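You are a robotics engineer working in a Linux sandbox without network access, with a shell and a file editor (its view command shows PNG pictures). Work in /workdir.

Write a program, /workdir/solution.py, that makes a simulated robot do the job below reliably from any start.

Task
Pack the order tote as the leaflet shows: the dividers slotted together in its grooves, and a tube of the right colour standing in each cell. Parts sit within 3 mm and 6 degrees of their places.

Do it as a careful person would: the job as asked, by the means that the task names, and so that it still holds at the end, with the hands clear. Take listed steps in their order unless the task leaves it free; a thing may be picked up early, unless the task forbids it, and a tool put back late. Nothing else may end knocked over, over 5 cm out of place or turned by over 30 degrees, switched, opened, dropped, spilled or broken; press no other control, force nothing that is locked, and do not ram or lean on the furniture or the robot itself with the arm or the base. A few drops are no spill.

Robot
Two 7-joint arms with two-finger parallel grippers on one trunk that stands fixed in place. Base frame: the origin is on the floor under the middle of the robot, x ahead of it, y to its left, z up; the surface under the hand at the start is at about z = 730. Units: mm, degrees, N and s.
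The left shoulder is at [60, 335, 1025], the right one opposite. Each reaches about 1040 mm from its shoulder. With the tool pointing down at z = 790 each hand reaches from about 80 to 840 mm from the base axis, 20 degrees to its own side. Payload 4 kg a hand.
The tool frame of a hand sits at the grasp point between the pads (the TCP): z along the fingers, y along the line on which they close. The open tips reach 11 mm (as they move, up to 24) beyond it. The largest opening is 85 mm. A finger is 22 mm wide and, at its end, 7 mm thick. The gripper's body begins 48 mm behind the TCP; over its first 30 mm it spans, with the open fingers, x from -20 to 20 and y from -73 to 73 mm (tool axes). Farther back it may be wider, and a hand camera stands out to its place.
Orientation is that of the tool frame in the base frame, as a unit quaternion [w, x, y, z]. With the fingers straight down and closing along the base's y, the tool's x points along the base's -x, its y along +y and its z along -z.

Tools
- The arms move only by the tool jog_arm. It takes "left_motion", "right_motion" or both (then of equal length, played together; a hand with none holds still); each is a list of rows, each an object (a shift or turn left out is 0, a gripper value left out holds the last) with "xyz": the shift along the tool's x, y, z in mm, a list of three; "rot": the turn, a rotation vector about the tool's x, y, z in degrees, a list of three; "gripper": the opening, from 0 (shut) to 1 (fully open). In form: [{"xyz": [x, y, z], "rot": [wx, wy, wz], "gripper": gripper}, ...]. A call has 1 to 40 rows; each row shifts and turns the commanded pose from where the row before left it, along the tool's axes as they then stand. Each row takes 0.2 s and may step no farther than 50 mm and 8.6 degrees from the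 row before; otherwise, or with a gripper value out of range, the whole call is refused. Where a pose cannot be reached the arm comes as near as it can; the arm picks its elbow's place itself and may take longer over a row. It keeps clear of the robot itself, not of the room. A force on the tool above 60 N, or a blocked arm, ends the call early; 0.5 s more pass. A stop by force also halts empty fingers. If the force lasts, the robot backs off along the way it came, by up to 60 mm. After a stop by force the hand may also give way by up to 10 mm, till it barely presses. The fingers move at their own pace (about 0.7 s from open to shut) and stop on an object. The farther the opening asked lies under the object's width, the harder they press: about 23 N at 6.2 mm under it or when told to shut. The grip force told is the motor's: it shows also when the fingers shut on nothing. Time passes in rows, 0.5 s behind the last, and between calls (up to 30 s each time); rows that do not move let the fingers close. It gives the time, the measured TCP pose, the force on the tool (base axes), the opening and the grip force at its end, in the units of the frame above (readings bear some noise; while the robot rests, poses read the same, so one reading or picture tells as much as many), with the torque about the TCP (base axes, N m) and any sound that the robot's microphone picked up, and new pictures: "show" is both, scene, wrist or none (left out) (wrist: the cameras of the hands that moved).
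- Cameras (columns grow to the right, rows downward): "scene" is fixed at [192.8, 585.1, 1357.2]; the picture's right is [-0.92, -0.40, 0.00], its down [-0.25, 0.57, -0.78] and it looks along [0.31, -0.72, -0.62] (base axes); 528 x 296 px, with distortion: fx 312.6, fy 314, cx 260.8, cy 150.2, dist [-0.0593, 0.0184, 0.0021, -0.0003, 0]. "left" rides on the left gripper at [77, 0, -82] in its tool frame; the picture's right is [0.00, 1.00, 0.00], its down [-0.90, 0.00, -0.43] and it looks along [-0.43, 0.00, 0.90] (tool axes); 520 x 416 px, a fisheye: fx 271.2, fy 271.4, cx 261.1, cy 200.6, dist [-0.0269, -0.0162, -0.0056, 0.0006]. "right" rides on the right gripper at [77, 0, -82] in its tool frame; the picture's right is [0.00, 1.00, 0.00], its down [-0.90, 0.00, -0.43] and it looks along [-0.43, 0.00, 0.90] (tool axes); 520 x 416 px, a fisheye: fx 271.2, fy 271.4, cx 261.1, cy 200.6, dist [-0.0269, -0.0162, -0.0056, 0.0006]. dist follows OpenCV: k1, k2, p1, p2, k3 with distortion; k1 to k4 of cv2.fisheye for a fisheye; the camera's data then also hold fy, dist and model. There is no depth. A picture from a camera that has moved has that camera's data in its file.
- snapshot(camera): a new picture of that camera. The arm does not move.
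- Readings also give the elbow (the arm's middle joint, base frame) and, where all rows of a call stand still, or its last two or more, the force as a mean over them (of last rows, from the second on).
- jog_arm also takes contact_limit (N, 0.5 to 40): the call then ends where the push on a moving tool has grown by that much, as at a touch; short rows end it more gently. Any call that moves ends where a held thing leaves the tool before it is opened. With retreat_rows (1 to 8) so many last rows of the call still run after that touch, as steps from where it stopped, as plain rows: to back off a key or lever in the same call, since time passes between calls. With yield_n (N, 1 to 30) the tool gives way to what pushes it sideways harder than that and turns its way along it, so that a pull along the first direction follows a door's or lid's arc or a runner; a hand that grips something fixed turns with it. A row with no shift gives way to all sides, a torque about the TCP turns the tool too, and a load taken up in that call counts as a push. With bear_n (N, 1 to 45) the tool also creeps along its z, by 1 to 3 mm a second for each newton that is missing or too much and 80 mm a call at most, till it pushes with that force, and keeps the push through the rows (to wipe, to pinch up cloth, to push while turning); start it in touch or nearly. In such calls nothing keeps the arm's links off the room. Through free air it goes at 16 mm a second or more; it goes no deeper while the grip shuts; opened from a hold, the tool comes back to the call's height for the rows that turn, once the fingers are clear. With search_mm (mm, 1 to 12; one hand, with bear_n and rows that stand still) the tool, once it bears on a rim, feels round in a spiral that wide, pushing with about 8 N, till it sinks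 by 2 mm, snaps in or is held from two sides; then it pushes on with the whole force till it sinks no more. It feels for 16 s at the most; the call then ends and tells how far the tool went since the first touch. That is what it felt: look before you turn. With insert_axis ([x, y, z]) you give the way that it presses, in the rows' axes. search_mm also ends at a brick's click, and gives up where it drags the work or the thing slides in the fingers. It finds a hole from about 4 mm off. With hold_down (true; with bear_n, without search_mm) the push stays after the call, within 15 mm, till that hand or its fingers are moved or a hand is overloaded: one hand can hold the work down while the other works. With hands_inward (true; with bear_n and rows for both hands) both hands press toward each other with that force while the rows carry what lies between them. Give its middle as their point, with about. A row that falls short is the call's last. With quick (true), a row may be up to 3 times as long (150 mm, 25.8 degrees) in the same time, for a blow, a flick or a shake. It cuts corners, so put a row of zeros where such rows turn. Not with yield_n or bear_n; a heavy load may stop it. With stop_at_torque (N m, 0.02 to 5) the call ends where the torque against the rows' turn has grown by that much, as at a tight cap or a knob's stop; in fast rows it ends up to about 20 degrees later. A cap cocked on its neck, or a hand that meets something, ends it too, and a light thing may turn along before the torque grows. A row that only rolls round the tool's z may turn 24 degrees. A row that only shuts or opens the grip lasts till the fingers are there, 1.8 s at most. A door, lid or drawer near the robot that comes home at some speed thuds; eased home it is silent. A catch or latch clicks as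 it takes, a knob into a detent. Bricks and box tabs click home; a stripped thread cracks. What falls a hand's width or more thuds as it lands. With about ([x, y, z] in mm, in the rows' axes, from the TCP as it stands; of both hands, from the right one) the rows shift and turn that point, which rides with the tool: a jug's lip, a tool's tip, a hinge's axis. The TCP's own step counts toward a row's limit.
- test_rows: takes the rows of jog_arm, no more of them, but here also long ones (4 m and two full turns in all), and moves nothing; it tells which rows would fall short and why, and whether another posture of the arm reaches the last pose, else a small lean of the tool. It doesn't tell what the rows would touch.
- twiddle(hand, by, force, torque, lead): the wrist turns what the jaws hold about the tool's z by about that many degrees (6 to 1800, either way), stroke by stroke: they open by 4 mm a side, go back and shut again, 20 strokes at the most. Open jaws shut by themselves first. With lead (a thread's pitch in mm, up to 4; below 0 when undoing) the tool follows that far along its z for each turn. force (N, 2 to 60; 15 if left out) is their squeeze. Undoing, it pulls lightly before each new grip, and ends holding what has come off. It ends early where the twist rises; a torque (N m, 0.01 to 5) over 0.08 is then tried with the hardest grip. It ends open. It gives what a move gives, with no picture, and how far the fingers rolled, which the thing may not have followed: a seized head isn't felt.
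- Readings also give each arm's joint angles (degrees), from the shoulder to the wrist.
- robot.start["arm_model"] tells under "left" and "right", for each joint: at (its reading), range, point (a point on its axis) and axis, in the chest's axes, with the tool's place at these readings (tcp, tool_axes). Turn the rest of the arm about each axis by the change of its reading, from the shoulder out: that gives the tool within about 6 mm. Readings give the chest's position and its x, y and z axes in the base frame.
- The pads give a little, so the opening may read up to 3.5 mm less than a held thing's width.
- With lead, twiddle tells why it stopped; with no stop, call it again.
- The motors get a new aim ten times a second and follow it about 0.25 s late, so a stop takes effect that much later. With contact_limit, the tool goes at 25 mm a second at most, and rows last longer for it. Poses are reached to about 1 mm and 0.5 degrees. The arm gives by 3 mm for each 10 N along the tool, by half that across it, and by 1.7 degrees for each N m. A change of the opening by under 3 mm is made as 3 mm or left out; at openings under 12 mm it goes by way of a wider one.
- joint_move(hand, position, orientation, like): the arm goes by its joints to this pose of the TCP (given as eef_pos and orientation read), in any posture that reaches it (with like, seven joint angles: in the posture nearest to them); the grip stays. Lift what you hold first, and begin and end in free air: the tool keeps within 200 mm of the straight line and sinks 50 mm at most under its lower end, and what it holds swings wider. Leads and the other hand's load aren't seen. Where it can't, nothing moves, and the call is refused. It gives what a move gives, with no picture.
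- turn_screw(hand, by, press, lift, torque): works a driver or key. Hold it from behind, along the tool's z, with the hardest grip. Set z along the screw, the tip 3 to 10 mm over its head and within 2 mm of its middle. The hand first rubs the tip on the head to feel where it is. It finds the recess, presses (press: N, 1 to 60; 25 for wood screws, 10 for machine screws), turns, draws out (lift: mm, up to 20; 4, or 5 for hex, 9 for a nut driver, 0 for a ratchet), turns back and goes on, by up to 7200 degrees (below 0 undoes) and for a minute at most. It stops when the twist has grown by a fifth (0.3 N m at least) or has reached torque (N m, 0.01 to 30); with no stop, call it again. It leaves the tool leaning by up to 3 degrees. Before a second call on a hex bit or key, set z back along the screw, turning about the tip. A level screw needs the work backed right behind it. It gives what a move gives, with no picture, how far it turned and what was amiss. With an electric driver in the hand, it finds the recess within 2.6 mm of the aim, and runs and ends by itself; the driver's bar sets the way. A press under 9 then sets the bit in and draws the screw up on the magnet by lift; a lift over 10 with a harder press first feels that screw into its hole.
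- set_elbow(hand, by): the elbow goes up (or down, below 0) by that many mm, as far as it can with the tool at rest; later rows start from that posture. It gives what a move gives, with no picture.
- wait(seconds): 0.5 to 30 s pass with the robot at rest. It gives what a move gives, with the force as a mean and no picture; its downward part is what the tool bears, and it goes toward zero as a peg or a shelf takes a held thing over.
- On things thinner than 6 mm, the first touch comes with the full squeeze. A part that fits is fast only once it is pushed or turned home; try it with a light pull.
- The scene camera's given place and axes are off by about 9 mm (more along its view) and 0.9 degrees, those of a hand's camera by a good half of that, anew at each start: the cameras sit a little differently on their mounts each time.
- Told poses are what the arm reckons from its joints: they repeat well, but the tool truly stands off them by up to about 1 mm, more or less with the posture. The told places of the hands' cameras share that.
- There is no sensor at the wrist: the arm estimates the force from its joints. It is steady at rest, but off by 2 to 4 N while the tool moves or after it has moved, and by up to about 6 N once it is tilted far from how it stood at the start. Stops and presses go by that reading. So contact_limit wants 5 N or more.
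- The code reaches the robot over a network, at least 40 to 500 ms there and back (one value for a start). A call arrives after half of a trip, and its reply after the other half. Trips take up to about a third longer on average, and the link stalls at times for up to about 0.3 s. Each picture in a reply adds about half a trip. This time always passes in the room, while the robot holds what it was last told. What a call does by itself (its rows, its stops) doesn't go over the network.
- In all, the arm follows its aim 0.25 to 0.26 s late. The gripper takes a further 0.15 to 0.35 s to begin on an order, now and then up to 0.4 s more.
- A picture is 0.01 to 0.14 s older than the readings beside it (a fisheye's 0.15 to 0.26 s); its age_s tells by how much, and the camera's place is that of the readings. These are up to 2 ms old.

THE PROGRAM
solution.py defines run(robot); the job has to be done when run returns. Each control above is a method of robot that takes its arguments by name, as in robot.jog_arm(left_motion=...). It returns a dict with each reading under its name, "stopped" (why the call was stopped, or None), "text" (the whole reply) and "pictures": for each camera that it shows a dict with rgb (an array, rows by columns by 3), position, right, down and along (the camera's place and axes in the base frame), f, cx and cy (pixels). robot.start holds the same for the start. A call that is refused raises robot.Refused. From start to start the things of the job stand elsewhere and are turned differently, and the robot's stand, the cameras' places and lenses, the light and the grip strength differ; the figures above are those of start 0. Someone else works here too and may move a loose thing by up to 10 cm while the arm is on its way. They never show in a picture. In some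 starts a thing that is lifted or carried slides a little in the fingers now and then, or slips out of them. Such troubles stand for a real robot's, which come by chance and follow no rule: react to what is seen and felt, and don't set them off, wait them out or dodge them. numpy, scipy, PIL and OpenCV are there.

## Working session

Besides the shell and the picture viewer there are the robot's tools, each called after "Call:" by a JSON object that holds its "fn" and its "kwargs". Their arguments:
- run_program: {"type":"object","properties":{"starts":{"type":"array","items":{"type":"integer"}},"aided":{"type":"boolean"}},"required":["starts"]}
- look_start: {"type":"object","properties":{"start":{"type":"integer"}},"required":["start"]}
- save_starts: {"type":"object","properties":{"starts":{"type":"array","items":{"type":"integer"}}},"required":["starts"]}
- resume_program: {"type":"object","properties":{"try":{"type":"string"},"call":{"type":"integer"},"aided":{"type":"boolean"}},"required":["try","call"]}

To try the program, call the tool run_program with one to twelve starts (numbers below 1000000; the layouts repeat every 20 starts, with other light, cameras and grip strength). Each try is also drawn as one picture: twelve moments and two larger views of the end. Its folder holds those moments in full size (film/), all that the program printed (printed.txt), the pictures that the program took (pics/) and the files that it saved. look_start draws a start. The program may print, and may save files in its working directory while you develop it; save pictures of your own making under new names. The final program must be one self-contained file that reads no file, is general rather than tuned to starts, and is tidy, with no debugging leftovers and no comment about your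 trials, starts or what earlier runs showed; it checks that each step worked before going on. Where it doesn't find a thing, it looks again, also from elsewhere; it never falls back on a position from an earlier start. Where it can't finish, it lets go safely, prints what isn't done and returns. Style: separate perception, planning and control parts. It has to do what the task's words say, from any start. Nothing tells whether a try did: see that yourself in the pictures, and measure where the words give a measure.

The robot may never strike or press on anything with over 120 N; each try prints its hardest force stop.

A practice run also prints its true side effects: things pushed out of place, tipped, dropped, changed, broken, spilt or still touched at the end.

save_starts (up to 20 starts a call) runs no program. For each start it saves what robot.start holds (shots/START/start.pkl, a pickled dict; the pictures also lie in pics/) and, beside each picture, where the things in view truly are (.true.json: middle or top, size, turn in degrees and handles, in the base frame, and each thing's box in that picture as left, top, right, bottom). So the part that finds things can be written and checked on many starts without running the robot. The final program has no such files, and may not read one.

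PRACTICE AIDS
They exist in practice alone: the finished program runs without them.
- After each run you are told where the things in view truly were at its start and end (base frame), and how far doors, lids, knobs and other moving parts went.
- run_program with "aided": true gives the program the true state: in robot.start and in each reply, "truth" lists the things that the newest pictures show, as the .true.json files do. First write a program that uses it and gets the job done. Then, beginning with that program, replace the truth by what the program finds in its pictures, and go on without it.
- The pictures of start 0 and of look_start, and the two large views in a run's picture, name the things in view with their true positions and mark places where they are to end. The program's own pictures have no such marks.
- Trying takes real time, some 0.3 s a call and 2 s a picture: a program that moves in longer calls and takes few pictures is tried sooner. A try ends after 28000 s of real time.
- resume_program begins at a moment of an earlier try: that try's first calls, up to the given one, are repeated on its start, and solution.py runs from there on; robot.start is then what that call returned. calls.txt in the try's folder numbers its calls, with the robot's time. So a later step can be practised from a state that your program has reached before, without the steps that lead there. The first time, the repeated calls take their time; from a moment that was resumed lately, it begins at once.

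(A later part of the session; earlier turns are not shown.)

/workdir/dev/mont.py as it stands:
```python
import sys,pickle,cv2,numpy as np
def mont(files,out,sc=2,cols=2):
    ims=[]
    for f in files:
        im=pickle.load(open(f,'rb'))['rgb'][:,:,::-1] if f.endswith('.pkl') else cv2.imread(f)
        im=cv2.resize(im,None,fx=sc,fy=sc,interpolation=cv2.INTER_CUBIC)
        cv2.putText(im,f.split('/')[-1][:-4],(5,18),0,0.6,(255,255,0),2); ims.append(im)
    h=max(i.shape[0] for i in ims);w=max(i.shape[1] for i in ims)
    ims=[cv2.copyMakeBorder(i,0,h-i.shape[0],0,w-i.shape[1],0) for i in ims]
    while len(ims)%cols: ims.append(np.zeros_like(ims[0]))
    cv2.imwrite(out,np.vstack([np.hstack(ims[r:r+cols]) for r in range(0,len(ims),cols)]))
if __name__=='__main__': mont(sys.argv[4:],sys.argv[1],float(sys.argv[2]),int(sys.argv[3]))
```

Call:
{"fn": "run_program", "kwargs": {"starts": [7,8,10,11,12,13,14,15,16,17,18,19], "aided": true}}

```text
start 7: the program ran to its end; ended at 338 s after 144 calls; force stops 0; side effects: none; picture: runs/008_start7/film.png
truly, at the start (base frame, mm): long divider middle [360.0, -325.0, 763.0], turned -90.0 degrees; long divider middle [495.0, -325.0, 763.0], turned -90.0 degrees; short divider middle [315.0, -325.0, 763.0], turned -90.0 degrees; short divider middle [405.0, -325.0, 763.0], turned -90.0 degrees; short divider middle [450.0, -325.0, 763.0], turned -90.0 degrees; red capped tube middle [510.0, 225.0, 777.0], turned -42.0 degrees; red capped tube middle [370.0, 226.0, 777.0], turned -55.0 degrees; blue capped tube middle [369.0, 88.0, 777.0], turned -34.0 degrees; green capped tube middle [369.0, 156.0, 777.0], turned -77.0 degrees; yellow capped tube middle [442.0, 89.0, 777.0], turned -70.0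 degrees; red capped tube middle [440.0, 160.0, 777.0], turned -91.0 degrees; blue capped tube middle [512.0, 90.0, 777.0], turned -108.0 degrees; blue capped tube middle [510.0, 159.0, 777.0], turned -73.0 degrees; yellow capped tube middle [300.0, 224.0, 777.0], turned -118.0 degrees; yellow capped tube middle [440.0, 224.0, 777.0], turned -69.0 degrees; red capped tube middle [299.0, 90.0, 777.0], turned -67.0 degrees
truly, at the end (base frame, mm): long divider middle [460.0, -74.0, 767.0], turned -90.0 degrees; long divider middle [418.0, -74.0, 767.0], turned -90.0 degrees; short divider middle [438.0, -32.0, 767.0], turned 180.0 degrees; short divider middle [438.0, -74.0, 767.0], turned -180.0 degrees; short divider middle [439.0, -117.0, 767.0], turned 180.0 degrees; red capped tube middle [440.0, -54.0, 781.0], turned -42.0 degrees; red capped tube middle [398.0, -96.0, 781.0], turned -56.0 degrees; blue capped tube middle [482.0, -97.0, 781.0], turned -34.0 degrees; green capped tube middle [482.0, -139.0, 781.0], turned -77.0 degrees; yellow capped tube middle [440.0, -12.0, 781.0], turned -70.0 degrees; red capped tube middle [482.0, -54.0, 781.0], turned -91.0 degrees; blue capped tube middle [440.0, -96.0, 781.0], turned -108.0 degrees; blue capped tube middle [440.0, -138.0, 781.0], turned -73.0 degrees; yellow capped tube middle [398.0, -12.0, 781.0], turned -118.0 degrees; yellow capped tube middle [398.0, -53.0, 781.0], turned -69.0 degrees; red capped tube middle [482.0, -13.0, 781.0], turned -67.0 degrees

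start 8: the program ran to its end; ended at 280 s after 148 calls; force stops 0; side effects: none; picture: runs/008_start8/film.png
truly, at the start (base frame, mm): long divider middle [460.0, -275.0, 763.0], turned -90.0 degrees; long divider middle [595.0, -275.0, 763.0], turned -90.0 degrees; short divider middle [415.0, -275.0, 763.0], turned -90.0 degrees; short divider middle [505.0, -275.0, 763.0], turned -90.0 degrees; short divider middle [550.0, -275.0, 763.0], turned -90.0 degrees; red capped tube middle [610.0, 275.0, 777.0], turned -42.0 degrees; red capped tube middle [470.0, 276.0, 777.0], turned -55.0 degrees; blue capped tube middle [469.0, 138.0, 777.0], turned -34.0 degrees; green capped tube middle [469.0, 206.0, 777.0], turned -77.0 degrees; yellow capped tube middle [542.0, 139.0, 777.0], turned -70.0 degrees; red capped tube middle [540.0, 210.0, 777.0], turned -91.0 degrees; blue capped tube middle [612.0, 140.0, 777.0], turned -108.0 degrees; blue capped tube middle [610.0, 209.0, 777.0], turned -73.0 degrees; yellow capped tube middle [400.0, 274.0, 777.0], turned -118.0 degrees; yellow capped tube middle [540.0, 274.0, 777.0], turned -69.0 degrees; red capped tube middle [399.0, 140.0, 777.0], turned -67.0 degrees
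truly, at the end (base frame, mm): long divider middle [561.0, -25.0, 767.0], turned -90.0 degrees; long divider middle [519.0, -25.0, 767.0], turned -90.0 degrees; short divider middle [540.0, 18.0, 767.0], turned 180.0 degrees; short divider middle [540.0, -25.0, 767.0], turned 180.0 degrees; short divider middle [540.0, -67.0, 767.0], turned 180.0 degrees; red capped tube middle [541.0, -4.0, 781.0], turned -42.0 degrees; red capped tube middle [498.0, -46.0, 781.0], turned -54.0 degrees; blue capped tube middle [583.0, -46.0, 781.0], turned -34.0 degrees; green capped tube middle [443.0, 155.0, 756.0], turned -25.0 degrees; yellow capped tube middle [540.0, 39.0, 781.0], turned -70.0 degrees; red capped tube middle [582.0, -4.0, 781.0], turned -91.0 degrees; blue capped tube middle [540.0, -46.0, 781.0], turned -108.0 degrees; blue capped tube middle [540.0, -87.0, 781.0], turned -73.0 degrees; yellow capped tube middle [498.0, 38.0, 781.0], turned -118.0 degrees; yellow capped tube middle [498.0, -3.0, 781.0], turned -69.0 degrees; red capped tube middle [582.0, 37.0, 781.0], turned -67.0 degrees

start 10: the program ran to its end; ended at 272 s after 144 calls; force stops 0; side effects: none; picture: runs/008_start10/film.png
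truly, at the start (base frame, mm): long divider middle [410.0, -325.0, 763.0], turned -90.0 degrees; long divider middle [545.0, -325.0, 763.0], turned -90.0 degrees; short divider middle [365.0, -325.0, 763.0], turned -90.0 degrees; short divider middle [455.0, -325.0, 763.0], turned -90.0 degrees; short divider middle [500.0, -325.0, 763.0], turned -90.0 degrees; red capped tube middle [560.0, 225.0, 777.0], turned -42.0 degrees; red capped tube middle [420.0, 226.0, 777.0], turned -55.0 degrees; blue capped tube middle [419.0, 88.0, 777.0], turned -34.0 degrees; green capped tube middle [419.0, 156.0, 777.0], turned -77.0 degrees; yellow capped tube middle [492.0, 89.0, 777.0], turned -70.0 degrees; red capped tube middle [490.0, 159.0, 777.0], turned -91.0 degrees; blue capped tube middle [562.0, 90.0, 777.0], turned -108.0 degrees; blue capped tube middle [560.0, 159.0, 777.0], turned -73.0 degrees; yellow capped tube middle [350.0, 224.0, 777.0], turned -118.0 degrees; yellow capped tube middle [490.0, 224.0, 777.0], turned -69.0 degrees; red capped tube middle [349.0, 90.0, 777.0], turned -67.0 degrees
truly, at the end (base frame, mm): long divider middle [512.0, -75.0, 767.0], turned -90.0 degrees; long divider middle [470.0, -75.0, 767.0], turned -90.0 degrees; short divider middle [490.0, -32.0, 767.0], turned -180.0 degrees; short divider middle [491.0, -75.0, 767.0], turned 180.0 degrees; short divider middle [491.0, -117.0, 767.0], turned -180.0 degrees; red capped tube middle [491.0, -54.0, 781.0], turned -42.0 degrees; red capped tube middle [448.0, -97.0, 781.0], turned -56.0 degrees; blue capped tube middle [533.0, -97.0, 781.0], turned -34.0 degrees; green capped tube middle [532.0, -139.0, 781.0], turned -77.0 degrees; yellow capped tube middle [490.0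, -13.0, 781.0], turned -70.0 degrees; red capped tube middle [532.0, -54.0, 781.0], turned -91.0 degrees; blue capped tube middle [490.0, -97.0, 781.0], turned -108.0 degrees; blue capped tube middle [490.0, -138.0, 781.0], turned -73.0 degrees; yellow capped tube middle [447.0, -13.0, 781.0], turned -118.0 degrees; yellow capped tube middle [448.0, -53.0, 781.0], turned -69.0 degrees; red capped tube middle [531.0, -13.0, 781.0], turned -67.0 degrees

start 11: the program ran to its end; ended at 304 s after 147 calls; force stops 0; side effects: none; picture: runs/008_start11/film.png
truly, at the start (base frame, mm): long divider middle [460.0, -175.0, 763.0], turned -90.0 degrees; long divider middle [595.0, -175.0, 763.0], turned -90.0 degrees; short divider middle [415.0, -175.0, 763.0], turned -90.0 degrees; short divider middle [505.0, -175.0, 763.0], turned -90.0 degrees; short divider middle [550.0, -175.0, 763.0], turned -90.0 degrees; red capped tube middle [610.0, 375.0, 777.0], turned -42.0 degrees; red capped tube middle [470.0, 376.0, 777.0], turned -55.0 degrees; blue capped tube middle [469.0, 238.0, 777.0], turned -34.0 degrees; green capped tube middle [469.0, 306.0, 777.0], turned -77.0 degrees; yellow capped tube middle [542.0, 239.0, 777.0], turned -70.0 degrees; red capped tube middle [540.0, 309.0, 777.0], turned -91.0 degrees; blue capped tube middle [612.0, 240.0, 777.0], turned -108.0 degrees; blue capped tube middle [610.0, 309.0, 777.0], turned -73.0 degrees; yellow capped tube middle [400.0, 374.0, 777.0], turned -118.0 degrees; yellow capped tube middle [540.0, 374.0, 777.0], turned -69.0 degrees; red capped tube middle [399.0, 240.0, 777.0], turned -67.0 degrees
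truly, at the end (base frame, mm): long divider middle [482.0, -175.0, 752.0], turned -90.0 degrees; long divider middle [518.0, 76.0, 767.0], turned -90.0 degrees; short divider middle [539.0, 118.0, 767.0], turned -180.0 degrees; short divider middle [539.0, 76.0, 767.0], turned 180.0 degrees; short divider middle [539.0, 33.0, 767.0], turned -180.0 degrees; red capped tube middle [541.0, 96.0, 781.0], turned -42.0 degrees; red capped tube middle [498.0, 54.0, 781.0], turned -56.0 degrees; blue capped tube middle [582.0, 54.0, 781.0], turned -34.0 degrees; green capped tube middle [582.0, 12.0, 781.0], turned -77.0 degrees; yellow capped tube middle [540.0, 138.0, 781.0], turned -70.0 degrees; red capped tube middle [583.0, 95.0, 781.0], turned -94.0 degrees; blue capped tube middle [540.0, 54.0, 781.0], turned -108.0 degrees; blue capped tube middle [539.0, 13.0, 781.0], turned -73.0 degrees; yellow capped tube middle [498.0, 138.0, 781.0], turned -118.0 degrees; yellow capped tube middle [489.0, 250.0, 756.0], turned -162.0 degrees; red capped tube middle [582.0, 137.0, 781.0], turned -67.0 degrees

start 12: the program ran to its end; ended at 315 s after 150 calls; force stops 0; side effects: none; picture: runs/008_start12/film.png
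truly, at the start (base frame, mm): long divider middle [360.0, -275.0, 763.0], turned -90.0 degrees; long divider middle [495.0, -275.0, 763.0], turned -90.0 degrees; short divider middle [315.0, -275.0, 763.0], turned -90.0 degrees; short divider middle [405.0, -275.0, 763.0], turned -90.0 degrees; short divider middle [450.0, -275.0, 763.0], turned -90.0 degrees; red capped tube middle [527.0, 271.0, 777.0], turned -38.0 degrees; red capped tube middle [370.0, 276.0, 777.0], turned -55.0 degrees; blue capped tube middle [369.0, 138.0, 777.0], turned -34.0 degrees; green capped tube middle [369.0, 206.0, 777.0], turned -77.0 degrees; yellow capped tube middle [442.0, 139.0, 777.0], turned -70.0 degrees; red capped tube middle [440.0, 209.0, 777.0], turned -91.0 degrees; blue capped tube middle [512.0, 140.0, 777.0], turned -108.0 degrees; blue capped tube middle [510.0, 209.0, 777.0], turned -73.0 degrees; yellow capped tube middle [300.0, 274.0, 777.0], turned -118.0 degrees; yellow capped tube middle [440.0, 274.0, 777.0], turned -69.0 degrees; red capped tube middle [299.0, 140.0, 777.0], turned -67.0 degrees
truly, at the end (base frame, mm): long divider middle [461.0, -25.0, 767.0], turned -90.0 degrees; long divider middle [419.0, -25.0, 767.0], turned -90.0 degrees; short divider middle [439.0, 17.0, 767.0], turned -180.0 degrees; short divider middle [439.0, -25.0, 767.0], turned -180.0 degrees; short divider middle [440.0, -67.0, 767.0], turned -180.0 degrees; red capped tube middle [440.0, -5.0, 781.0], turned -38.0 degrees; red capped tube middle [398.0, -46.0, 781.0], turned -56.0 degrees; blue capped tube middle [483.0, -46.0, 781.0], turned -34.0 degrees; green capped tube middle [482.0, -88.0, 781.0], turned -79.0 degrees; yellow capped tube middle [440.0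, 37.0, 781.0], turned -70.0 degrees; red capped tube middle [482.0, -4.0, 781.0], turned -91.0 degrees; blue capped tube middle [440.0, -46.0, 781.0], turned -108.0 degrees; blue capped tube middle [441.0, -87.0, 781.0], turned -73.0 degrees; yellow capped tube middle [398.0, 38.0, 781.0], turned -118.0 degrees; yellow capped tube middle [398.0, -4.0, 781.0], turned -69.0 degrees; red capped tube middle [481.0, 37.0, 781.0], turned -67.0 degrees

start 13: the program ran to its end; ended at 274 s after 144 calls; force stops 0; side effects: none; picture: runs/008_start13/film.png
truly, at the start (base frame, mm): long divider middle [360.0, -225.0, 763.0], turned -90.0 degrees; long divider middle [495.0, -225.0, 763.0], turned -90.0 degrees; short divider middle [315.0, -225.0, 763.0], turned -90.0 degrees; short divider middle [405.0, -225.0, 763.0], turned -90.0 degrees; short divider middle [450.0, -225.0, 763.0], turned -90.0 degrees; red capped tube middle [613.0, 279.0, 768.0], turned 84.0 degrees; red capped tube middle [370.0, 326.0, 777.0], turned -55.0 degrees; blue capped tube middle [369.0, 188.0, 777.0], turned -34.0 degrees; green capped tube middle [369.0, 256.0, 777.0], turned -77.0 degrees; yellow capped tube middle [432.0, 158.0, 777.0], turned 46.0 degrees; red capped tube middle [440.0, 260.0, 777.0], turned -91.0 degrees; blue capped tube middle [512.0, 190.0, 777.0], turned -108.0 degrees; blue capped tube middle [510.0, 259.0, 777.0], turned -73.0 degrees; yellow capped tube middle [300.0, 324.0, 777.0], turned -118.0 degrees; yellow capped tube middle [440.0, 324.0, 777.0], turned -69.0 degrees; red capped tube middle [299.0, 190.0, 777.0], turned -67.0 degrees
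truly, at the end (base frame, mm): long divider middle [462.0, 25.0, 767.0], turned -90.0 degrees; long divider middle [420.0, 25.0, 767.0], turned -90.0 degrees; short divider middle [441.0, 67.0, 767.0], turned -180.0 degrees; short divider middle [441.0, 25.0, 767.0], turned 180.0 degrees; short divider middle [441.0, -17.0, 767.0], turned -180.0 degrees; red capped tube middle [440.0, 46.0, 781.0], turned 84.0 degrees; red capped tube middle [398.0, 4.0, 781.0], turned -56.0 degrees; blue capped tube middle [482.0, 3.0, 781.0], turned -34.0 degrees; green capped tube middle [482.0, -38.0, 781.0], turned -77.0 degrees; yellow capped tube middle [440.0, 87.0, 781.0], turned 46.0 degrees; red capped tube middle [483.0, 45.0, 781.0], turned -91.0 degrees; blue capped tube middle [440.0, 5.0, 781.0], turned -108.0 degrees; blue capped tube middle [440.0, -37.0, 781.0], turned -73.0 degrees; yellow capped tube middle [398.0, 88.0, 781.0], turned -118.0 degrees; yellow capped tube middle [399.0, 47.0, 781.0], turned -69.0 degrees; red capped tube middle [482.0, 87.0, 781.0], turned -67.0 degrees

start 14: the program ran to its end; ended at 271 s after 144 calls; force stops 0; side effects: none; picture: runs/008_start14/film.png
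truly, at the start (base frame, mm): long divider middle [360.0, -175.0, 763.0], turned -90.0 degrees; long divider middle [495.0, -175.0, 763.0], turned -90.0 degrees; short divider middle [315.0, -175.0, 763.0], turned -90.0 degrees; short divider middle [405.0, -175.0, 763.0], turned -90.0 degrees; short divider middle [450.0, -175.0, 763.0], turned -90.0 degrees; red capped tube middle [510.0, 375.0, 777.0], turned -42.0 degrees; red capped tube middle [370.0, 376.0, 777.0], turned -55.0 degrees; blue capped tube middle [369.0, 238.0, 777.0], turned -34.0 degrees; green capped tube middle [369.0, 306.0, 777.0], turned -77.0 degrees; yellow capped tube middle [446.0, 214.0, 777.0], turned -85.0 degrees; red capped tube middle [440.0, 310.0, 777.0], turned -91.0 degrees; blue capped tube middle [512.0, 240.0, 777.0], turned -108.0 degrees; blue capped tube middle [510.0, 309.0, 777.0], turned -73.0 degrees; yellow capped tube middle [300.0, 374.0, 777.0], turned -118.0 degrees; yellow capped tube middle [440.0, 374.0, 777.0], turned -69.0 degrees; red capped tube middle [299.0, 240.0, 777.0], turned -67.0 degrees
truly, at the end (base frame, mm): long divider middle [470.0, 133.0, 767.0], turned -89.0 degrees; long divider middle [435.0, 129.0, 769.0], turned -83.0 degrees; short divider middle [447.0, 174.0, 781.0], turned -179.0 degrees; short divider middle [444.0, 2.0, 740.0], turned -178.0 degrees; short divider middle [437.0, 6.0, 743.0], turned -179.0 degrees; red capped tube middle [400.0, 53.0, 831.0], turned -41.0 degrees; red capped tube middle [429.0, 108.0, 795.0], turned -96.0 degrees; blue capped tube middle [488.0, 107.0, 760.0], turned 1.0 degrees; green capped tube middle [482.0, 12.0, 783.0], turned -76.0 degrees; yellow capped tube middle [448.0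, 143.0, 800.0], turned -99.0 degrees; red capped tube middle [612.0, 45.0, 747.0], turned 110.0 degrees; blue capped tube middle [489.0, 94.0, 793.0], turned 1.0 degrees; blue capped tube middle [440.0, 12.0, 783.0], turned -72.0 degrees; yellow capped tube middle [313.0, 261.0, 756.0], turned -122.0 degrees; yellow capped tube middle [402.0, 162.0, 818.0], turned -143.0 degrees; red capped tube middle [641.0, 211.0, 747.0], turned -172.0 degrees

start 15: the program ran to its end; ended at 294 s after 144 calls; force stops 0; side effects: none; picture: runs/008_start15/film.png
truly, at the start (base frame, mm): long divider middle [360.0, -275.0, 763.0], turned -90.0 degrees; long divider middle [495.0, -275.0, 763.0], turned -90.0 degrees; short divider middle [315.0, -275.0, 763.0], turned -90.0 degrees; short divider middle [405.0, -275.0, 763.0], turned -90.0 degrees; short divider middle [450.0, -275.0, 763.0], turned -90.0 degrees; red capped tube middle [510.0, 275.0, 777.0], turned -42.0 degrees; red capped tube middle [370.0, 276.0, 777.0], turned -55.0 degrees; blue capped tube middle [369.0, 138.0, 777.0], turned -34.0 degrees; green capped tube middle [369.0, 206.0, 777.0], turned -77.0 degrees; yellow capped tube middle [442.0, 139.0, 777.0], turned -70.0 degrees; red capped tube middle [440.0, 210.0, 777.0], turned -91.0 degrees; blue capped tube middle [512.0, 140.0, 777.0], turned -108.0 degrees; blue capped tube middle [510.0, 209.0, 777.0], turned -73.0 degrees; yellow capped tube middle [300.0, 274.0, 777.0], turned -118.0 degrees; yellow capped tube middle [440.0, 274.0, 777.0], turned -69.0 degrees; red capped tube middle [299.0, 140.0, 777.0], turned -67.0 degrees
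truly, at the end (base frame, mm): long divider middle [461.0, -25.0, 767.0], turned -90.0 degrees; long divider middle [419.0, -25.0, 767.0], turned -90.0 degrees; short divider middle [440.0, 17.0, 767.0], turned 180.0 degrees; short divider middle [440.0, -25.0, 767.0], turned -180.0 degrees; short divider middle [440.0, -67.0, 767.0], turned 180.0 degrees; red capped tube middle [441.0, -4.0, 781.0], turned -42.0 degrees; red capped tube middle [399.0, -45.0, 781.0], turned -56.0 degrees; blue capped tube middle [484.0, -46.0, 781.0], turned -34.0 degrees; green capped tube middle [483.0, -87.0, 781.0], turned -77.0 degrees; yellow capped tube middle [441.0, 39.0, 781.0], turned -70.0 degrees; red capped tube middle [483.0, -4.0, 781.0], turned -91.0 degrees; blue capped tube middle [441.0, -46.0, 781.0], turned -108.0 degrees; blue capped tube middle [442.0, -88.0, 781.0], turned -73.0 degrees; yellow capped tube middle [398.0, 39.0, 781.0], turned -118.0 degrees; yellow capped tube middle [399.0, -3.0, 781.0], turned -69.0 degrees; red capped tube middle [482.0, 39.0, 781.0], turned -67.0 degrees

start 16: the program ran to its end; ended at 282 s after 144 calls; force stops 0; side effects: none; picture: runs/008_start16/film.png
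truly, at the start (base frame, mm): long divider middle [360.0, -375.0, 763.0], turned -90.0 degrees; long divider middle [495.0, -375.0, 763.0], turned -90.0 degrees; short divider middle [315.0, -375.0, 763.0], turned -90.0 degrees; short divider middle [405.0, -375.0, 763.0], turned -90.0 degrees; short divider middle [450.0, -375.0, 763.0], turned -90.0 degrees; red capped tube middle [619.0, 201.0, 768.0], turned 99.0 degrees; red capped tube middle [370.0, 176.0, 777.0], turned -55.0 degrees; blue capped tube middle [369.0, 38.0, 777.0], turned -34.0 degrees; green capped tube middle [369.0, 106.0, 777.0], turned -77.0 degrees; yellow capped tube middle [442.0, 39.0, 777.0], turned -70.0 degrees; red capped tube middle [440.0, 110.0, 777.0], turned -91.0 degrees; blue capped tube middle [512.0, 40.0, 777.0], turned -108.0 degrees; blue capped tube middle [510.0, 109.0, 777.0], turned -73.0 degrees; yellow capped tube middle [300.0, 174.0, 777.0], turned -118.0 degrees; yellow capped tube middle [440.0, 174.0, 777.0], turned -69.0 degrees; red capped tube middle [299.0, 40.0, 777.0], turned -67.0 degrees
truly, at the end (base frame, mm): long divider middle [460.0, -125.0, 767.0], turned -90.0 degrees; long divider middle [418.0, -125.0, 767.0], turned -90.0 degrees; short divider middle [440.0, -83.0, 767.0], turned -180.0 degrees; short divider middle [440.0, -124.0, 767.0], turned -180.0 degrees; short divider middle [439.0, -167.0, 767.0], turned -180.0 degrees; red capped tube middle [398.0, -146.0, 781.0], turned 99.0 degrees; red capped tube middle [441.0, -104.0, 781.0], turned -56.0 degrees; blue capped tube middle [484.0, -146.0, 781.0], turned -34.0 degrees; green capped tube middle [483.0, -187.0, 781.0], turned -77.0 degrees; yellow capped tube middle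 [440.0, -62.0, 781.0], turned -70.0 degrees; red capped tube middle [483.0, -105.0, 781.0], turned -91.0 degrees; blue capped tube middle [440.0, -145.0, 781.0], turned -108.0 degrees; blue capped tube middle [441.0, -188.0, 781.0], turned -73.0 degrees; yellow capped tube middle [398.0, -61.0, 781.0], turned -118.0 degrees; yellow capped tube middle [399.0, -103.0, 781.0], turned -69.0 degrees; red capped tube middle [482.0, -62.0, 781.0], turned -67.0 degrees

start 17: the program ran to its end; ended at 279 s after 144 calls; force stops 0; side effects: none; picture: runs/008_start17/film.png
truly, at the start (base frame, mm): long divider middle [410.0, -275.0, 763.0], turned -90.0 degrees; long divider middle [545.0, -275.0, 763.0], turned -90.0 degrees; short divider middle [365.0, -275.0, 763.0], turned -90.0 degrees; short divider middle [455.0, -275.0, 763.0], turned -90.0 degrees; short divider middle [500.0, -275.0, 763.0], turned -90.0 degrees; red capped tube middle [667.0, 287.0, 768.0], turned -149.0 degrees; red capped tube middle [420.0, 276.0, 777.0], turned -55.0 degrees; blue capped tube middle [419.0, 138.0, 777.0], turned -34.0 degrees; green capped tube middle [419.0, 206.0, 777.0], turned -77.0 degrees; yellow capped tube middle [494.0, 101.0, 777.0], turned 44.0 degrees; red capped tube middle [490.0, 210.0, 777.0], turned -91.0 degrees; blue capped tube middle [562.0, 140.0, 777.0], turned -108.0 degrees; blue capped tube middle [560.0, 209.0, 777.0], turned -73.0 degrees; yellow capped tube middle [350.0, 274.0, 777.0], turned -118.0 degrees; yellow capped tube middle [490.0, 274.0, 777.0], turned -69.0 degrees; red capped tube middle [349.0, 140.0, 777.0], turned -67.0 degrees
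truly, at the end (base frame, mm): long divider middle [512.0, -25.0, 767.0], turned -90.0 degrees; long divider middle [470.0, -25.0, 767.0], turned -90.0 degrees; short divider middle [491.0, 17.0, 767.0], turned 180.0 degrees; short divider middle [490.0, -25.0, 767.0], turned 180.0 degrees; short divider middle [491.0, -67.0, 767.0], turned 180.0 degrees; red capped tube middle [447.0, -45.0, 781.0], turned -149.0 degrees; red capped tube middle [489.0, -4.0, 781.0], turned -56.0 degrees; blue capped tube middle [532.0, -46.0, 781.0], turned -34.0 degrees; green capped tube middle [531.0, -89.0, 781.0], turned -78.0 degrees; yellow capped tube middle [490.0, 37.0, 781.0], turned 44.0 degrees; red capped tube middle [533.0, -5.0, 781.0], turned -91.0 degrees; blue capped tube middle [489.0, -46.0, 781.0], turned -108.0 degrees; blue capped tube middle [489.0, -87.0, 781.0], turned -73.0 degrees; yellow capped tube middle [447.0, 38.0, 781.0], turned -118.0 degrees; yellow capped tube middle [447.0, -4.0, 781.0], turned -69.0 degrees; red capped tube middle [531.0, 37.0, 781.0], turned -67.0 degrees

start 18: the program ran to its end; ended at 301 s after 157 calls; force stops 0; side effects: none; picture: runs/008_start18/film.png
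truly, at the start (base frame, mm): long divider middle [410.0, -375.0, 763.0], turned -90.0 degrees; long divider middle [545.0, -375.0, 763.0], turned -90.0 degrees; short divider middle [365.0, -375.0, 763.0], turned -90.0 degrees; short divider middle [455.0, -375.0, 763.0], turned -90.0 degrees; short divider middle [500.0, -375.0, 763.0], turned -90.0 degrees; red capped tube middle [560.0, 175.0, 777.0], turned -42.0 degrees; red capped tube middle [420.0, 176.0, 777.0], turned -55.0 degrees; blue capped tube middle [419.0, 38.0, 777.0], turned -34.0 degrees; green capped tube middle [419.0, 106.0, 777.0], turned -77.0 degrees; yellow capped tube middle [492.0, 39.0, 777.0], turned -70.0 degrees; red capped tube middle [490.0, 110.0, 777.0], turned -91.0 degrees; blue capped tube middle [562.0, 40.0, 777.0], turned -108.0 degrees; blue capped tube middle [560.0, 109.0, 777.0], turned -73.0 degrees; yellow capped tube middle [350.0, 174.0, 777.0], turned -118.0 degrees; yellow capped tube middle [490.0, 174.0, 777.0], turned -69.0 degrees; red capped tube middle [349.0, 40.0, 777.0], turned -67.0 degrees
truly, at the end (base frame, mm): long divider middle [513.0, -125.0, 767.0], turned -90.0 degrees; long divider middle [470.0, -125.0, 767.0], turned -90.0 degrees; short divider middle [492.0, -84.0, 767.0], turned 180.0 degrees; short divider middle [492.0, -126.0, 767.0], turned 180.0 degrees; short divider middle [491.0, -167.0, 767.0], turned 180.0 degrees; red capped tube middle [490.0, -104.0, 781.0], turned -42.0 degrees; red capped tube middle [447.0, -146.0, 781.0], turned -55.0 degrees; blue capped tube middle [533.0, -147.0, 781.0], turned -34.0 degrees; green capped tube middle [533.0, -188.0, 781.0], turned -77.0 degrees; yellow capped tube middle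 [490.0, -62.0, 781.0], turned -70.0 degrees; red capped tube middle [533.0, -105.0, 781.0], turned -91.0 degrees; blue capped tube middle [489.0, -146.0, 781.0], turned -100.0 degrees; blue capped tube middle [489.0, -188.0, 781.0], turned -73.0 degrees; yellow capped tube middle [448.0, -62.0, 781.0], turned -118.0 degrees; yellow capped tube middle [447.0, -104.0, 781.0], turned -69.0 degrees; red capped tube middle [532.0, -64.0, 781.0], turned -67.0 degrees

start 19: the program ran to its end; ended at 286 s after 144 calls; force stops 0; side effects: none; picture: runs/008_start19/film.png
truly, at the start (base frame, mm): long divider middle [360.0, -275.0, 763.0], turned -90.0 degrees; long divider middle [495.0, -275.0, 763.0], turned -90.0 degrees; short divider middle [315.0, -275.0, 763.0], turned -90.0 degrees; short divider middle [405.0, -275.0, 763.0], turned -90.0 degrees; short divider middle [450.0, -275.0, 763.0], turned -90.0 degrees; red capped tube middle [510.0, 275.0, 777.0], turned -42.0 degrees; red capped tube middle [370.0, 276.0, 777.0], turned -55.0 degrees; blue capped tube middle [369.0, 138.0, 777.0], turned -34.0 degrees; green capped tube middle [369.0, 206.0, 777.0], turned -77.0 degrees; yellow capped tube middle [450.0, 131.0, 777.0], turned 58.0 degrees; red capped tube middle [440.0, 210.0, 777.0], turned -91.0 degrees; blue capped tube middle [512.0, 140.0, 777.0], turned -108.0 degrees; blue capped tube middle [510.0, 209.0, 777.0], turned -73.0 degrees; yellow capped tube middle [268.0, 269.0, 777.0], turned 95.0 degrees; yellow capped tube middle [440.0, 274.0, 777.0], turned -69.0 degrees; red capped tube middle [299.0, 140.0, 777.0], turned -67.0 degrees
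truly, at the end (base frame, mm): long divider middle [461.0, -24.0, 767.0], turned -90.0 degrees; long divider middle [419.0, -24.0, 767.0], turned -90.0 degrees; short divider middle [440.0, 18.0, 767.0], turned 180.0 degrees; short divider middle [440.0, -24.0, 767.0], turned 180.0 degrees; short divider middle [440.0, -67.0, 767.0], turned 180.0 degrees; red capped tube middle [440.0, -4.0, 781.0], turned -42.0 degrees; red capped tube middle [398.0, -45.0, 781.0], turned -56.0 degrees; blue capped tube middle [483.0, -47.0, 781.0], turned -34.0 degrees; green capped tube middle [483.0, -88.0, 781.0], turned -77.0 degrees; yellow capped tube middle [440.0, 38.0, 781.0], turned 57.0 degrees; red capped tube middle [483.0, -5.0, 781.0], turned -91.0 degrees; blue capped tube middle [440.0, -45.0, 781.0], turned -108.0 degrees; blue capped tube middle [440.0, -88.0, 781.0], turned -73.0 degrees; yellow capped tube middle [397.0, 39.0, 781.0], turned 95.0 degrees; yellow capped tube middle [398.0, -3.0, 781.0], turned -69.0 degrees; red capped tube middle [481.0, 37.0, 781.0], turned -67.0 degrees
```

```bash
cd /workdir; for d in runs/008*; do echo $d; grep -E 'EV|STOP' $d/log.txt | grep -v 'as much as was asked' | cut -c1-140; done
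```

```text
runs/008_start10
   EV move long divider [471.0, -74.0, 767.0] -> [469. -74. 767.] tilt 0 yaw -90.0 hand [489.2 -32.8 795. ] t 47.8
runs/008_start11
   EV move long divider [460.0, -175.0, 763.0] -> [ 481. -175.  758.] tilt 75 yaw -90.0 hand [ 459.7 -174.2  860.2] t 22.6
   STOP stopped in row 5 (right hand): the held thing left the tool; the commanded pose is now the measured one
   EV move long divider [481.0, -175.0, 758.0] -> [ 482. -175.  752.] tilt 90 yaw -90.0 hand [ 504.5 -175.   859.4] t 70.4
   EV move red capped tube [540.0, 309.0, 777.0] -> [546. 315. 777.] tilt 0 yaw -94.0 hand [539.5 308.8 910.2] t 127.1
   STOP stopped in row 5 (left hand): the held thing left the tool; the commanded pose is now the measured one
   EV move yellow capped tube [540.0, 374.0, 869.0] -> [489. 250. 756.] tilt 90 yaw -162.0 hand [500.6 118.7 904.7] t 282.4
   STOP stopped in row 9 (left hand): the held thing left the tool; the commanded pose is now the measured one
runs/008_start12
   EV move green capped tube [369.0, 206.0, 777.0] -> [367. 204. 777.] tilt 0 yaw -79.0 hand [368.3 206.  905.7] t 160.3
   STOP stopped in row 4 (left hand): the held thing left the tool; the commanded pose is now the measured one
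   EV slide blue capped tube [0. 0. 0.] tilt 1 yaw -108.0
   EV slide blue capped tube [-0.4  0.3 -0.1] tilt 1 yaw -108.0
runs/008_start13
   EV slide long divider [ 1.  42.2  0.5] tilt 0 yaw -90.0
   EV slide long divider [ -0.1 -42.   -0.1] tilt 0 yaw -90.0
   EV slide long divider [ 0.1 42.  -0. ] tilt 0 yaw -90.0
   EV slide long divider [ -0.1 -42.   -0.1] tilt 0 yaw -90.0
   EV move long divider [460.0, 25.0, 767.0] -> [462.  25. 767.] tilt 0 yaw -90.0 hand [419.2  25.3 860.4] t 36.8
   EV slide short divider [ 1.7  0.2 -0. ] tilt 0 yaw -180.0
runs/008_start14
   EV move long divider [495.0, -174.0, 832.0] -> [422.  64. 793.] tilt 20 yaw -89.0 hand [419.5  75.1 849.5] t 40.4
   STOP stopped in row 10 (right hand): the held thing left the tool; the commanded pose is now the measured one
   EV move long divider [422.0, 64.0, 793.0] -> [427.  67. 774.] tilt 81 yaw -73.0 hand [440.3 117.4 850. ] t 57.7
   EV slide short divider [0.5 0.2 4.4] tilt 0 yaw -180.0
   EV move long divider [427.0, 67.0, 774.0] -> [426.  68. 776.] tilt 96 yaw -73.0 hand [440.  117.8 813.6] t 60.3
   EV move long divider [426.0, 68.0, 776.0] -> [426.  68. 774.] tilt 90 yaw -73.0 hand [440.7 116.9 813.4] t 61.5
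   EV move long divider [462.0, 75.0, 767.0] -> [471. 133. 767.] tilt 0 yaw -89.0 hand [440.7  70.4 851.4] t 73.2
   EV move long divider [426.0, 68.0, 774.0] -> [438. 132. 773.] tilt 90 yaw -79.0 hand [440.7  70.4 851.4] t 73.2
   EV move short divider [406.0, -175.0, 832.0] -> [449. 175. 783.] tilt 3 yaw -179.0 hand [440.7  70.4 851.4] t 73.2
   EV slide short divider [-0.9  5.5 -0.2] tilt 27 yaw 179.0
   EV move short divider [450.0, -175.0, 763.0] -> [ 463. -119.  763.] tilt 0 yaw -89.0 hand [440.7  70.4 851.4] t 73.2
   EV move red capped tube [510.0, 375.0, 777.0] -> [514. 431. 777.] tilt 0 yaw -41.0 hand [440.7  70.4 851.4] t 73.2
   EV move red capped tube [370.0, 376.0, 777.0] -> [374. 430. 777.] tilt 0 yaw -54.0 hand [440.7  70.4 851.4] t 73.2
   EV move blue capped tube [369.0, 238.0, 777.0] -> [376. 292. 777.] tilt 0 yaw -33.0 hand [440.7  70.4 851.4] t 73.2
   EV move green capped tube [369.0, 306.0, 777.0] -> [374. 361. 777.] tilt 0 yaw -76.0 hand [440.7  70.4 851.4] t 73.2
   EV move yellow capped tube [446.0, 214.0, 777.0] -> [453. 270. 777.] tilt 0 yaw -84.0 hand [440.7  70.4 851.4] t 73.2
   EV move red capped tube [440.0, 310.0, 777.0] -> [445. 365. 777.] tilt 0 yaw -90.0 hand [440.7  70.4 851.4] t 73.2
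   EV move blue capped tube [510.0, 309.0, 777.0] -> [518. 297. 777.] tilt 0 yaw -107.0 hand [440.7  70.4 851.4] t 73.2
   EV move blue capped tube [512.0, 240.0, 777.0] -> [515. 366. 777.] tilt 0 yaw -72.0 hand [440.7  70.4 851.4] t 73.2
   EV move yellow capped tube [300.0, 374.0, 777.0] -> [304. 427. 777.] tilt 0 yaw -117.0 hand [440.7  70.4 851.4] t 73.2
   EV move yellow capped tube [440.0, 374.0, 777.0] -> [444. 430. 777.] tilt 0 yaw -68.0 hand [440.7  70.4 851.4] t 73.2
   EV move red capped tube [299.0, 240.0, 777.0] -> [305. 293. 777.] tilt 0 yaw -66.0 hand [440.7  70.4 851.4] t 73.2
   EV move short divider [440.0, 64.0, 824.0] -> [449. 175. 785.] tilt 2 yaw -179.0 hand [441.3  66.8 847.6] t 74.6
   EV slide short divider [ 0.5 -0.1  1.3] tilt 25 yaw 179.0
   EV move short divider [441.0, 60.0, 819.0] -> [450. 174. 786.] tilt 3 yaw -179.0 hand [441.   66.9 847.2] t 76.3
   EV move short divider [441.0, 117.0, 782.0] -> [444.   2. 740.] tilt 90 yaw -178.0 hand [441.   66.9 847.2] t 76.3
   EV move short divider [450.0, 174.0, 786.0] -> [449. 174. 783.] tilt 0 yaw -179.0 hand [ 463.8 -115.4  786.6] t 83.2
   EV slide short divider [-0.1  0.9  0.1] tilt 1 yaw -180.0
   EV slide short divider [ 0.7  0.2 -0.5] tilt 1 yaw -180.0
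   EV slide short divider [-0.8  2.9 14.8] tilt 8 yaw -179.0
   EV move short divider [436.0, 31.0, 773.0] -> [437.   6. 743.] tilt 90 yaw -179.0 hand [439.6  33.9 859.9] t 93.0
   EV slide red capped tube [ 0.5 -0.1  0.2] tilt 1 yaw -66.0
   EV slide red capped tube [ 35.4 -17.2  18.9] tilt 117 yaw -138.0
   EV move red capped tube [520.0, 125.0, 810.0] -> [641. 211. 747.] tilt 90 yaw -172.0 hand [481.1 137.8 890.4] t 112.4
   EV move long divider [438.0, 132.0, 773.0] -> [435. 131. 769.] tilt 90 yaw -82.0 hand [481.9  96.3 871. ] t 125.1
   EV move short divider [449.0, 174.0, 783.0] -> [449. 174. 781.] tilt 0 yaw -179.0 hand [481.9  96.3 871. ] t 125.1
   EV slide red capped tube [-1.  -0.5 -0.8] tilt 1 yaw -90.0
   EV move red capped tube [483.0, 96.0, 829.0] -> [562.  65. 769.] tilt 137 yaw -167.0 hand [481.8  96.4 870.9] t 126.4
   EV move red capped tube [562.0, 65.0, 769.0] -> [612.  45. 747.] tilt 90 yaw 110.0 hand [481.1  95.8 890. ] t 127.4
   EV slide blue capped tube [-1.6 -2.1 -0.5] tilt 4 yaw -33.0
   EV move blue capped tube [482.0, 56.0, 831.0] -> [488. 105. 760.] tilt 89 yaw -6.0 hand [481.8  53.7 890.4] t 142.4
   EV move blue capped tube [488.0, 105.0, 760.0] -> [488. 107. 760.] tilt 90 yaw 1.0 hand [373.5 361.2 890.5] t 144.8
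   EV slide green capped tube [-0.1  0.1 -0.5] tilt 1 yaw -76.0
   EV slide yellow capped tube [-9.  -2.3  2.8] tilt 18 yaw -97.0
   EV move yellow capped tube [436.0, 147.0, 807.0] -> [443. 155. 805.] tilt 28 yaw -101.0 hand [439.6 137.9 890.4] t 175.6
   EV move yellow capped tube [443.0, 155.0, 805.0] -> [454. 155. 804.] tilt 29 yaw -96.0 hand [438.8  95.5 905.1] t 186.3
   EV slide red capped tube [-0.9 -1.8  1. ] tilt 4 yaw -57.0
   EV move red capped tube [440.0, 99.0, 822.0] -> [444. 124. 812.] tilt 18 yaw -64.0 hand [439.5  95.1 890.2] t 191.1
   EV move yellow capped tube [454.0, 155.0, 804.0] -> [452. 155. 802.] tilt 18 yaw -100.0 hand [439.5  95.1 890.2] t 191.1
   EV move red capped tube [444.0, 124.0, 812.0] -> [407. 140. 802.] tilt 69 yaw -80.0 hand [439.7  53.2 905.4] t 200.7
   EV move yellow capped tube [452.0, 155.0, 802.0] -> [447. 155. 803.] tilt 17 yaw -100.0 hand [439.7  53.2 905.4] t 200.7
   EV slide blue capped tube [-0.8  0.7 -0.8] tilt 2 yaw -107.0
   EV slide blue capped tube [4.2 1.5 1. ] tilt 8 yaw -108.0
   EV move yellow capped tube [447.0, 155.0, 803.0] -> [450. 155. 802.] tilt 17 yaw -100.0 hand [514.1 366.1 889.9] t 207.9
   EV move blue capped tube [442.0, 49.0, 832.0] -> [463.  98. 807.] tilt 91 yaw 7.0 hand [514.1 366.1 889.9] t 207.9
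   EV move red capped tube [407.0, 140.0, 802.0] -> [430. 121. 800.] tilt 76 yaw -88.0 hand [396.9 136.7 904.6] t 234.8
   EV move blue capped tube [463.0, 98.0, 807.0] -> [489.  95. 793.] tilt 90 yaw 1.0 hand [396.9 136.7 904.6] t 234.8
   EV move long divider [435.0, 131.0, 769.0] -> [435. 129. 769.] tilt 92 yaw -83.0 hand [397.3 136.9 904.4] t 237.1
   EV move red capped tube [430.0, 121.0, 800.0] -> [429. 115. 793.] tilt 88 yaw -81.0 hand [397.3 136.9 904.4] t 237.1
   EV move yellow capped tube [398.0, 137.0, 863.0] -> [448. 156. 803.] tilt 15 yaw -100.0 hand [397.3 136.9 904.4] t 237.1
   EV move yellow capped tube [450.0, 155.0, 802.0] -> [303. 240. 758.] tilt 93 yaw -123.0 hand [397.3 136.9 904.4] t 237.1
   EV move yellow capped tube [303.0, 240.0, 758.0] -> [313. 261. 756.] tilt 90 yaw -122.0 hand [397.8 138.9 889.6] t 238.1
   EV slide yellow capped tube [-0.5 -0.5  0.4] tilt 2 yaw -68.0
   EV slide yellow capped tube [0.9 2.2 0.9] tilt 5 yaw -70.0
   EV move yellow capped tube [398.0, 94.0, 846.0] -> [410. 161. 818.] tilt 63 yaw -145.0 hand [513.8 432.4 889.5] t 255.3
   EV move short divider [449.0, 174.0, 781.0] -> [447. 174. 781.] tilt 2 yaw -179.0 hand [398.2  53.5 904.9] t 263.8
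   EV move red capped tube [429.0, 115.0, 793.0] -> [429. 108. 795.] tilt 93 yaw -96.0 hand [398.2  53.5 904.9] t 263.8
   EV move yellow capped tube [448.0, 156.0, 803.0] -> [448. 143. 800.] tilt 49 yaw -99.0 hand [398.2  53.5 904.9] t 263.8
   EV move yellow capped tube [410.0, 161.0, 818.0] -> [402. 162. 818.] tilt 66 yaw -143.0 hand [398.2  53.5 904.9] t 263.8
runs/008_start15
runs/008_start16
   EV move long divider [462.0, -125.0, 767.0] -> [ 460. -125.  767.] tilt 0 yaw -90.0 hand [ 439.4 -167.1  794.8] t 88.0
runs/008_start17
   EV move long divider [470.0, -23.0, 767.0] -> [470. -25. 767.] tilt 0 yaw -90.0 hand [490.   17.4 794.9] t 49.3
runs/008_start18
   EV slide short divider [ 1.8 -0.8 -0.6] tilt 0 yaw -180.0
   STOP stopped in row 5 (right hand): the held thing left the tool; the commanded pose is now the measured one
   EV slide short divider [ 1.8 -0.8 -0.2] tilt 0 yaw 180.0
   STOP stopped in row 5 (left hand): the held thing left the tool; the commanded pose is now the measured one
runs/008_start19
   EV move long divider [459.0, -24.0, 767.0] -> [461. -25. 767.] tilt 0 yaw -90.0 hand [440.2  17.3 794.8] t 50.4
   EV slide blue capped tube [ 0.7 -0.1  2.7] tilt 1 yaw -34.0
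   EV slide blue capped tube [-0.1 -0.2 -0.2] tilt 1 yaw -34.0
runs/008_start7
   EV move long divider [460.0, -76.0, 767.0] -> [460. -74. 767.] tilt 0 yaw -90.0 hand [439.9 -32.7 795.6] t 57.1
   EV slide short divider [-1.7 -0.5  0.2] tilt 0 yaw -180.0
   EV slide short divider [-2.1 -0.4 -0.4] tilt 0 yaw -180.0
   EV move long divider [419.0, -75.0, 767.0] -> [417. -74. 767.] tilt 0 yaw -90.0 hand [ 440.  -117.1  795.9] t 95.5
runs/008_start8
   EV slide short divider [0.8 0.6 2.5] tilt 0 yaw -180.0
   EV move green capped tube [469.0, 206.0, 777.0] -> [461. 189. 781.] tilt 20 yaw -76.0 hand [468.6 204.9 911. ] t 148.1
   EV move green capped tube [461.0, 189.0, 781.0] -> [443. 155. 756.] tilt 90 yaw -25.0 hand [469.6 202.8 911.4] t 148.6
   STOP stopped in row 1 (left hand): the held thing left the tool; the commanded pose is now the measured one
   EV slide yellow capped tube [0. 0. 0.] tilt 1 yaw -118.0
   EV slide yellow capped tube [ 0.1  0.1 -0. ] tilt 1 yaw -118.0
   EV slide yellow capped tube [-0.5 -0.6  0.6] tilt 1 yaw -118.0
   EV move red capped tube [470.0, 276.0, 777.0] -> [467. 274. 777.] tilt 0 yaw -54.0 hand [470.  276.5 909.1] t 260.2
   STOP stopped in row 5 (left hand): the held thing left the tool; the commanded pose is now the measured one
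```

```bash
cd /workdir
sed -n 12,42p runs/008_start14/log.txt | grep -v 'EV move' | cut -c1-110; python3 dev/mont.py viz/a.png 1.2 3 runs/008_start11/d0x.pkl runs/008_start11/d0y.pkl runs/008_start14/d1y.pkl runs/008_start14/d3d.pkl runs/007_start2/t03x.pkl runs/008_start14/t01a.pkl
```

```text
r grip 0 2.8 17.6 [-0.8 -0.8  0.9] [ 494.8 -175.4  790.8]
r   [ 495. -175.  860.] err [-0.2 -0.1 -0.4] [-0.1  0.1 -0.2] F [-0.2  0.5  0.6] o 2.8 t 37.5
   STOP stopped in row 10 (right hand): the held thing left the tool; the commanded pose is now the measured o
r  d1d [419.  75. 850.] err [ 0.5  0.1 -0.5] [-0.1  0.1 -0.2] F [-1.1  0.6  0.6] o 0.0 t 40.4
r  d1x [419.5  75.1 900. ] err [ 0.1 -0.1 -0.5] [0. 0. 0.] F [-0.6  0.8  0.5] o 82.8 t 41.6
r  d1y [419.5  75.1 900. ] err [ 0.2  0.4 -0.5] [ 0.2  0.1 -0.2] F [-2.4 -0.1  1.3] o 85.2 t 44.9
r   [419.5  75.1 900. ] err [ 0.2 -0.1  0. ] [ 0.1 -0.2  0.2] F [-1.4  0.2  1.3] o 85.2 t 48.2
r   [ 315. -175.  860.] err [0.  0.  0.3] [0.  0.  0.2] F [-2.2  2.6  0.9] o 25.2 t 50.4
r   [ 315. -175.  791.] err [ 0.2 -0.2  0.2] [0.  0.  0.2] F [-0.5  0.1  2.2] o 25.2 t 51.6
r grip 0 2.8 17.1 [-0.5 -0.2  2.2] [ 315.2 -175.2  791.3]
r   [ 315. -175.  860.] err [ 0.9 -0.1 -0.4] [0.  0.  0.2] F [-2.1 -0.2 -0.4] o 2.8 t 54.5
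   EV slide short divider [0.5 0.2 4.4] tilt 0 yaw -180.0
r  d2d [440. 117. 850.] err [0.3 0.4 0. ] [-0.1 -0.2 -0. ] F [-2.1  0.4  0.4] o 2.8 t 57.7
   STOP stopped in row 10 (right hand): the force on the tool changed by as much as was asked; the commanded p
r   [440. 117. 790.] err [ 0.   0.8 23.6] [-0.1 -0.1  0.1] F [-1.4 -0.2  2.5] o 2.8 t 60.3
r grip 0.2 16.8 0.0 [-2.2  0.9  2.6] [440.7 116.9 813.4]
r   [440. 117. 860.] err [-0.1 -0.4 -0.3] [0. 0. 0.] F [-2.2  0.5  0.7] o 16.8 t 62.7
r   [ 405. -175.  860.] err [ 0.  -0.6 -0.6] [ 0.1  0.1 -0.1] F [-2.8  1.7 -0.4] o 26.0 t 65.9
r   [ 405. -175.  791.] err [-0.5  0.  -0.6] [-0.   0.2 -0.2] F [-0.9  1.3  1.6] o 26.0 t 67.1
r grip 0 2.8 17.0 [-0.4  1.   1.6] [ 404.8 -175.   790.5]
r   [ 405. -175.  860.] err [ 0.7 -0.3 -0.3] [-0.   0.2 -0.2] F [-0.8  1.2 -0.7] o 2.8 t 70.0
   EV slide short divider [-0.9  5.5 -0.2] tilt 27 yaw 179.0
```

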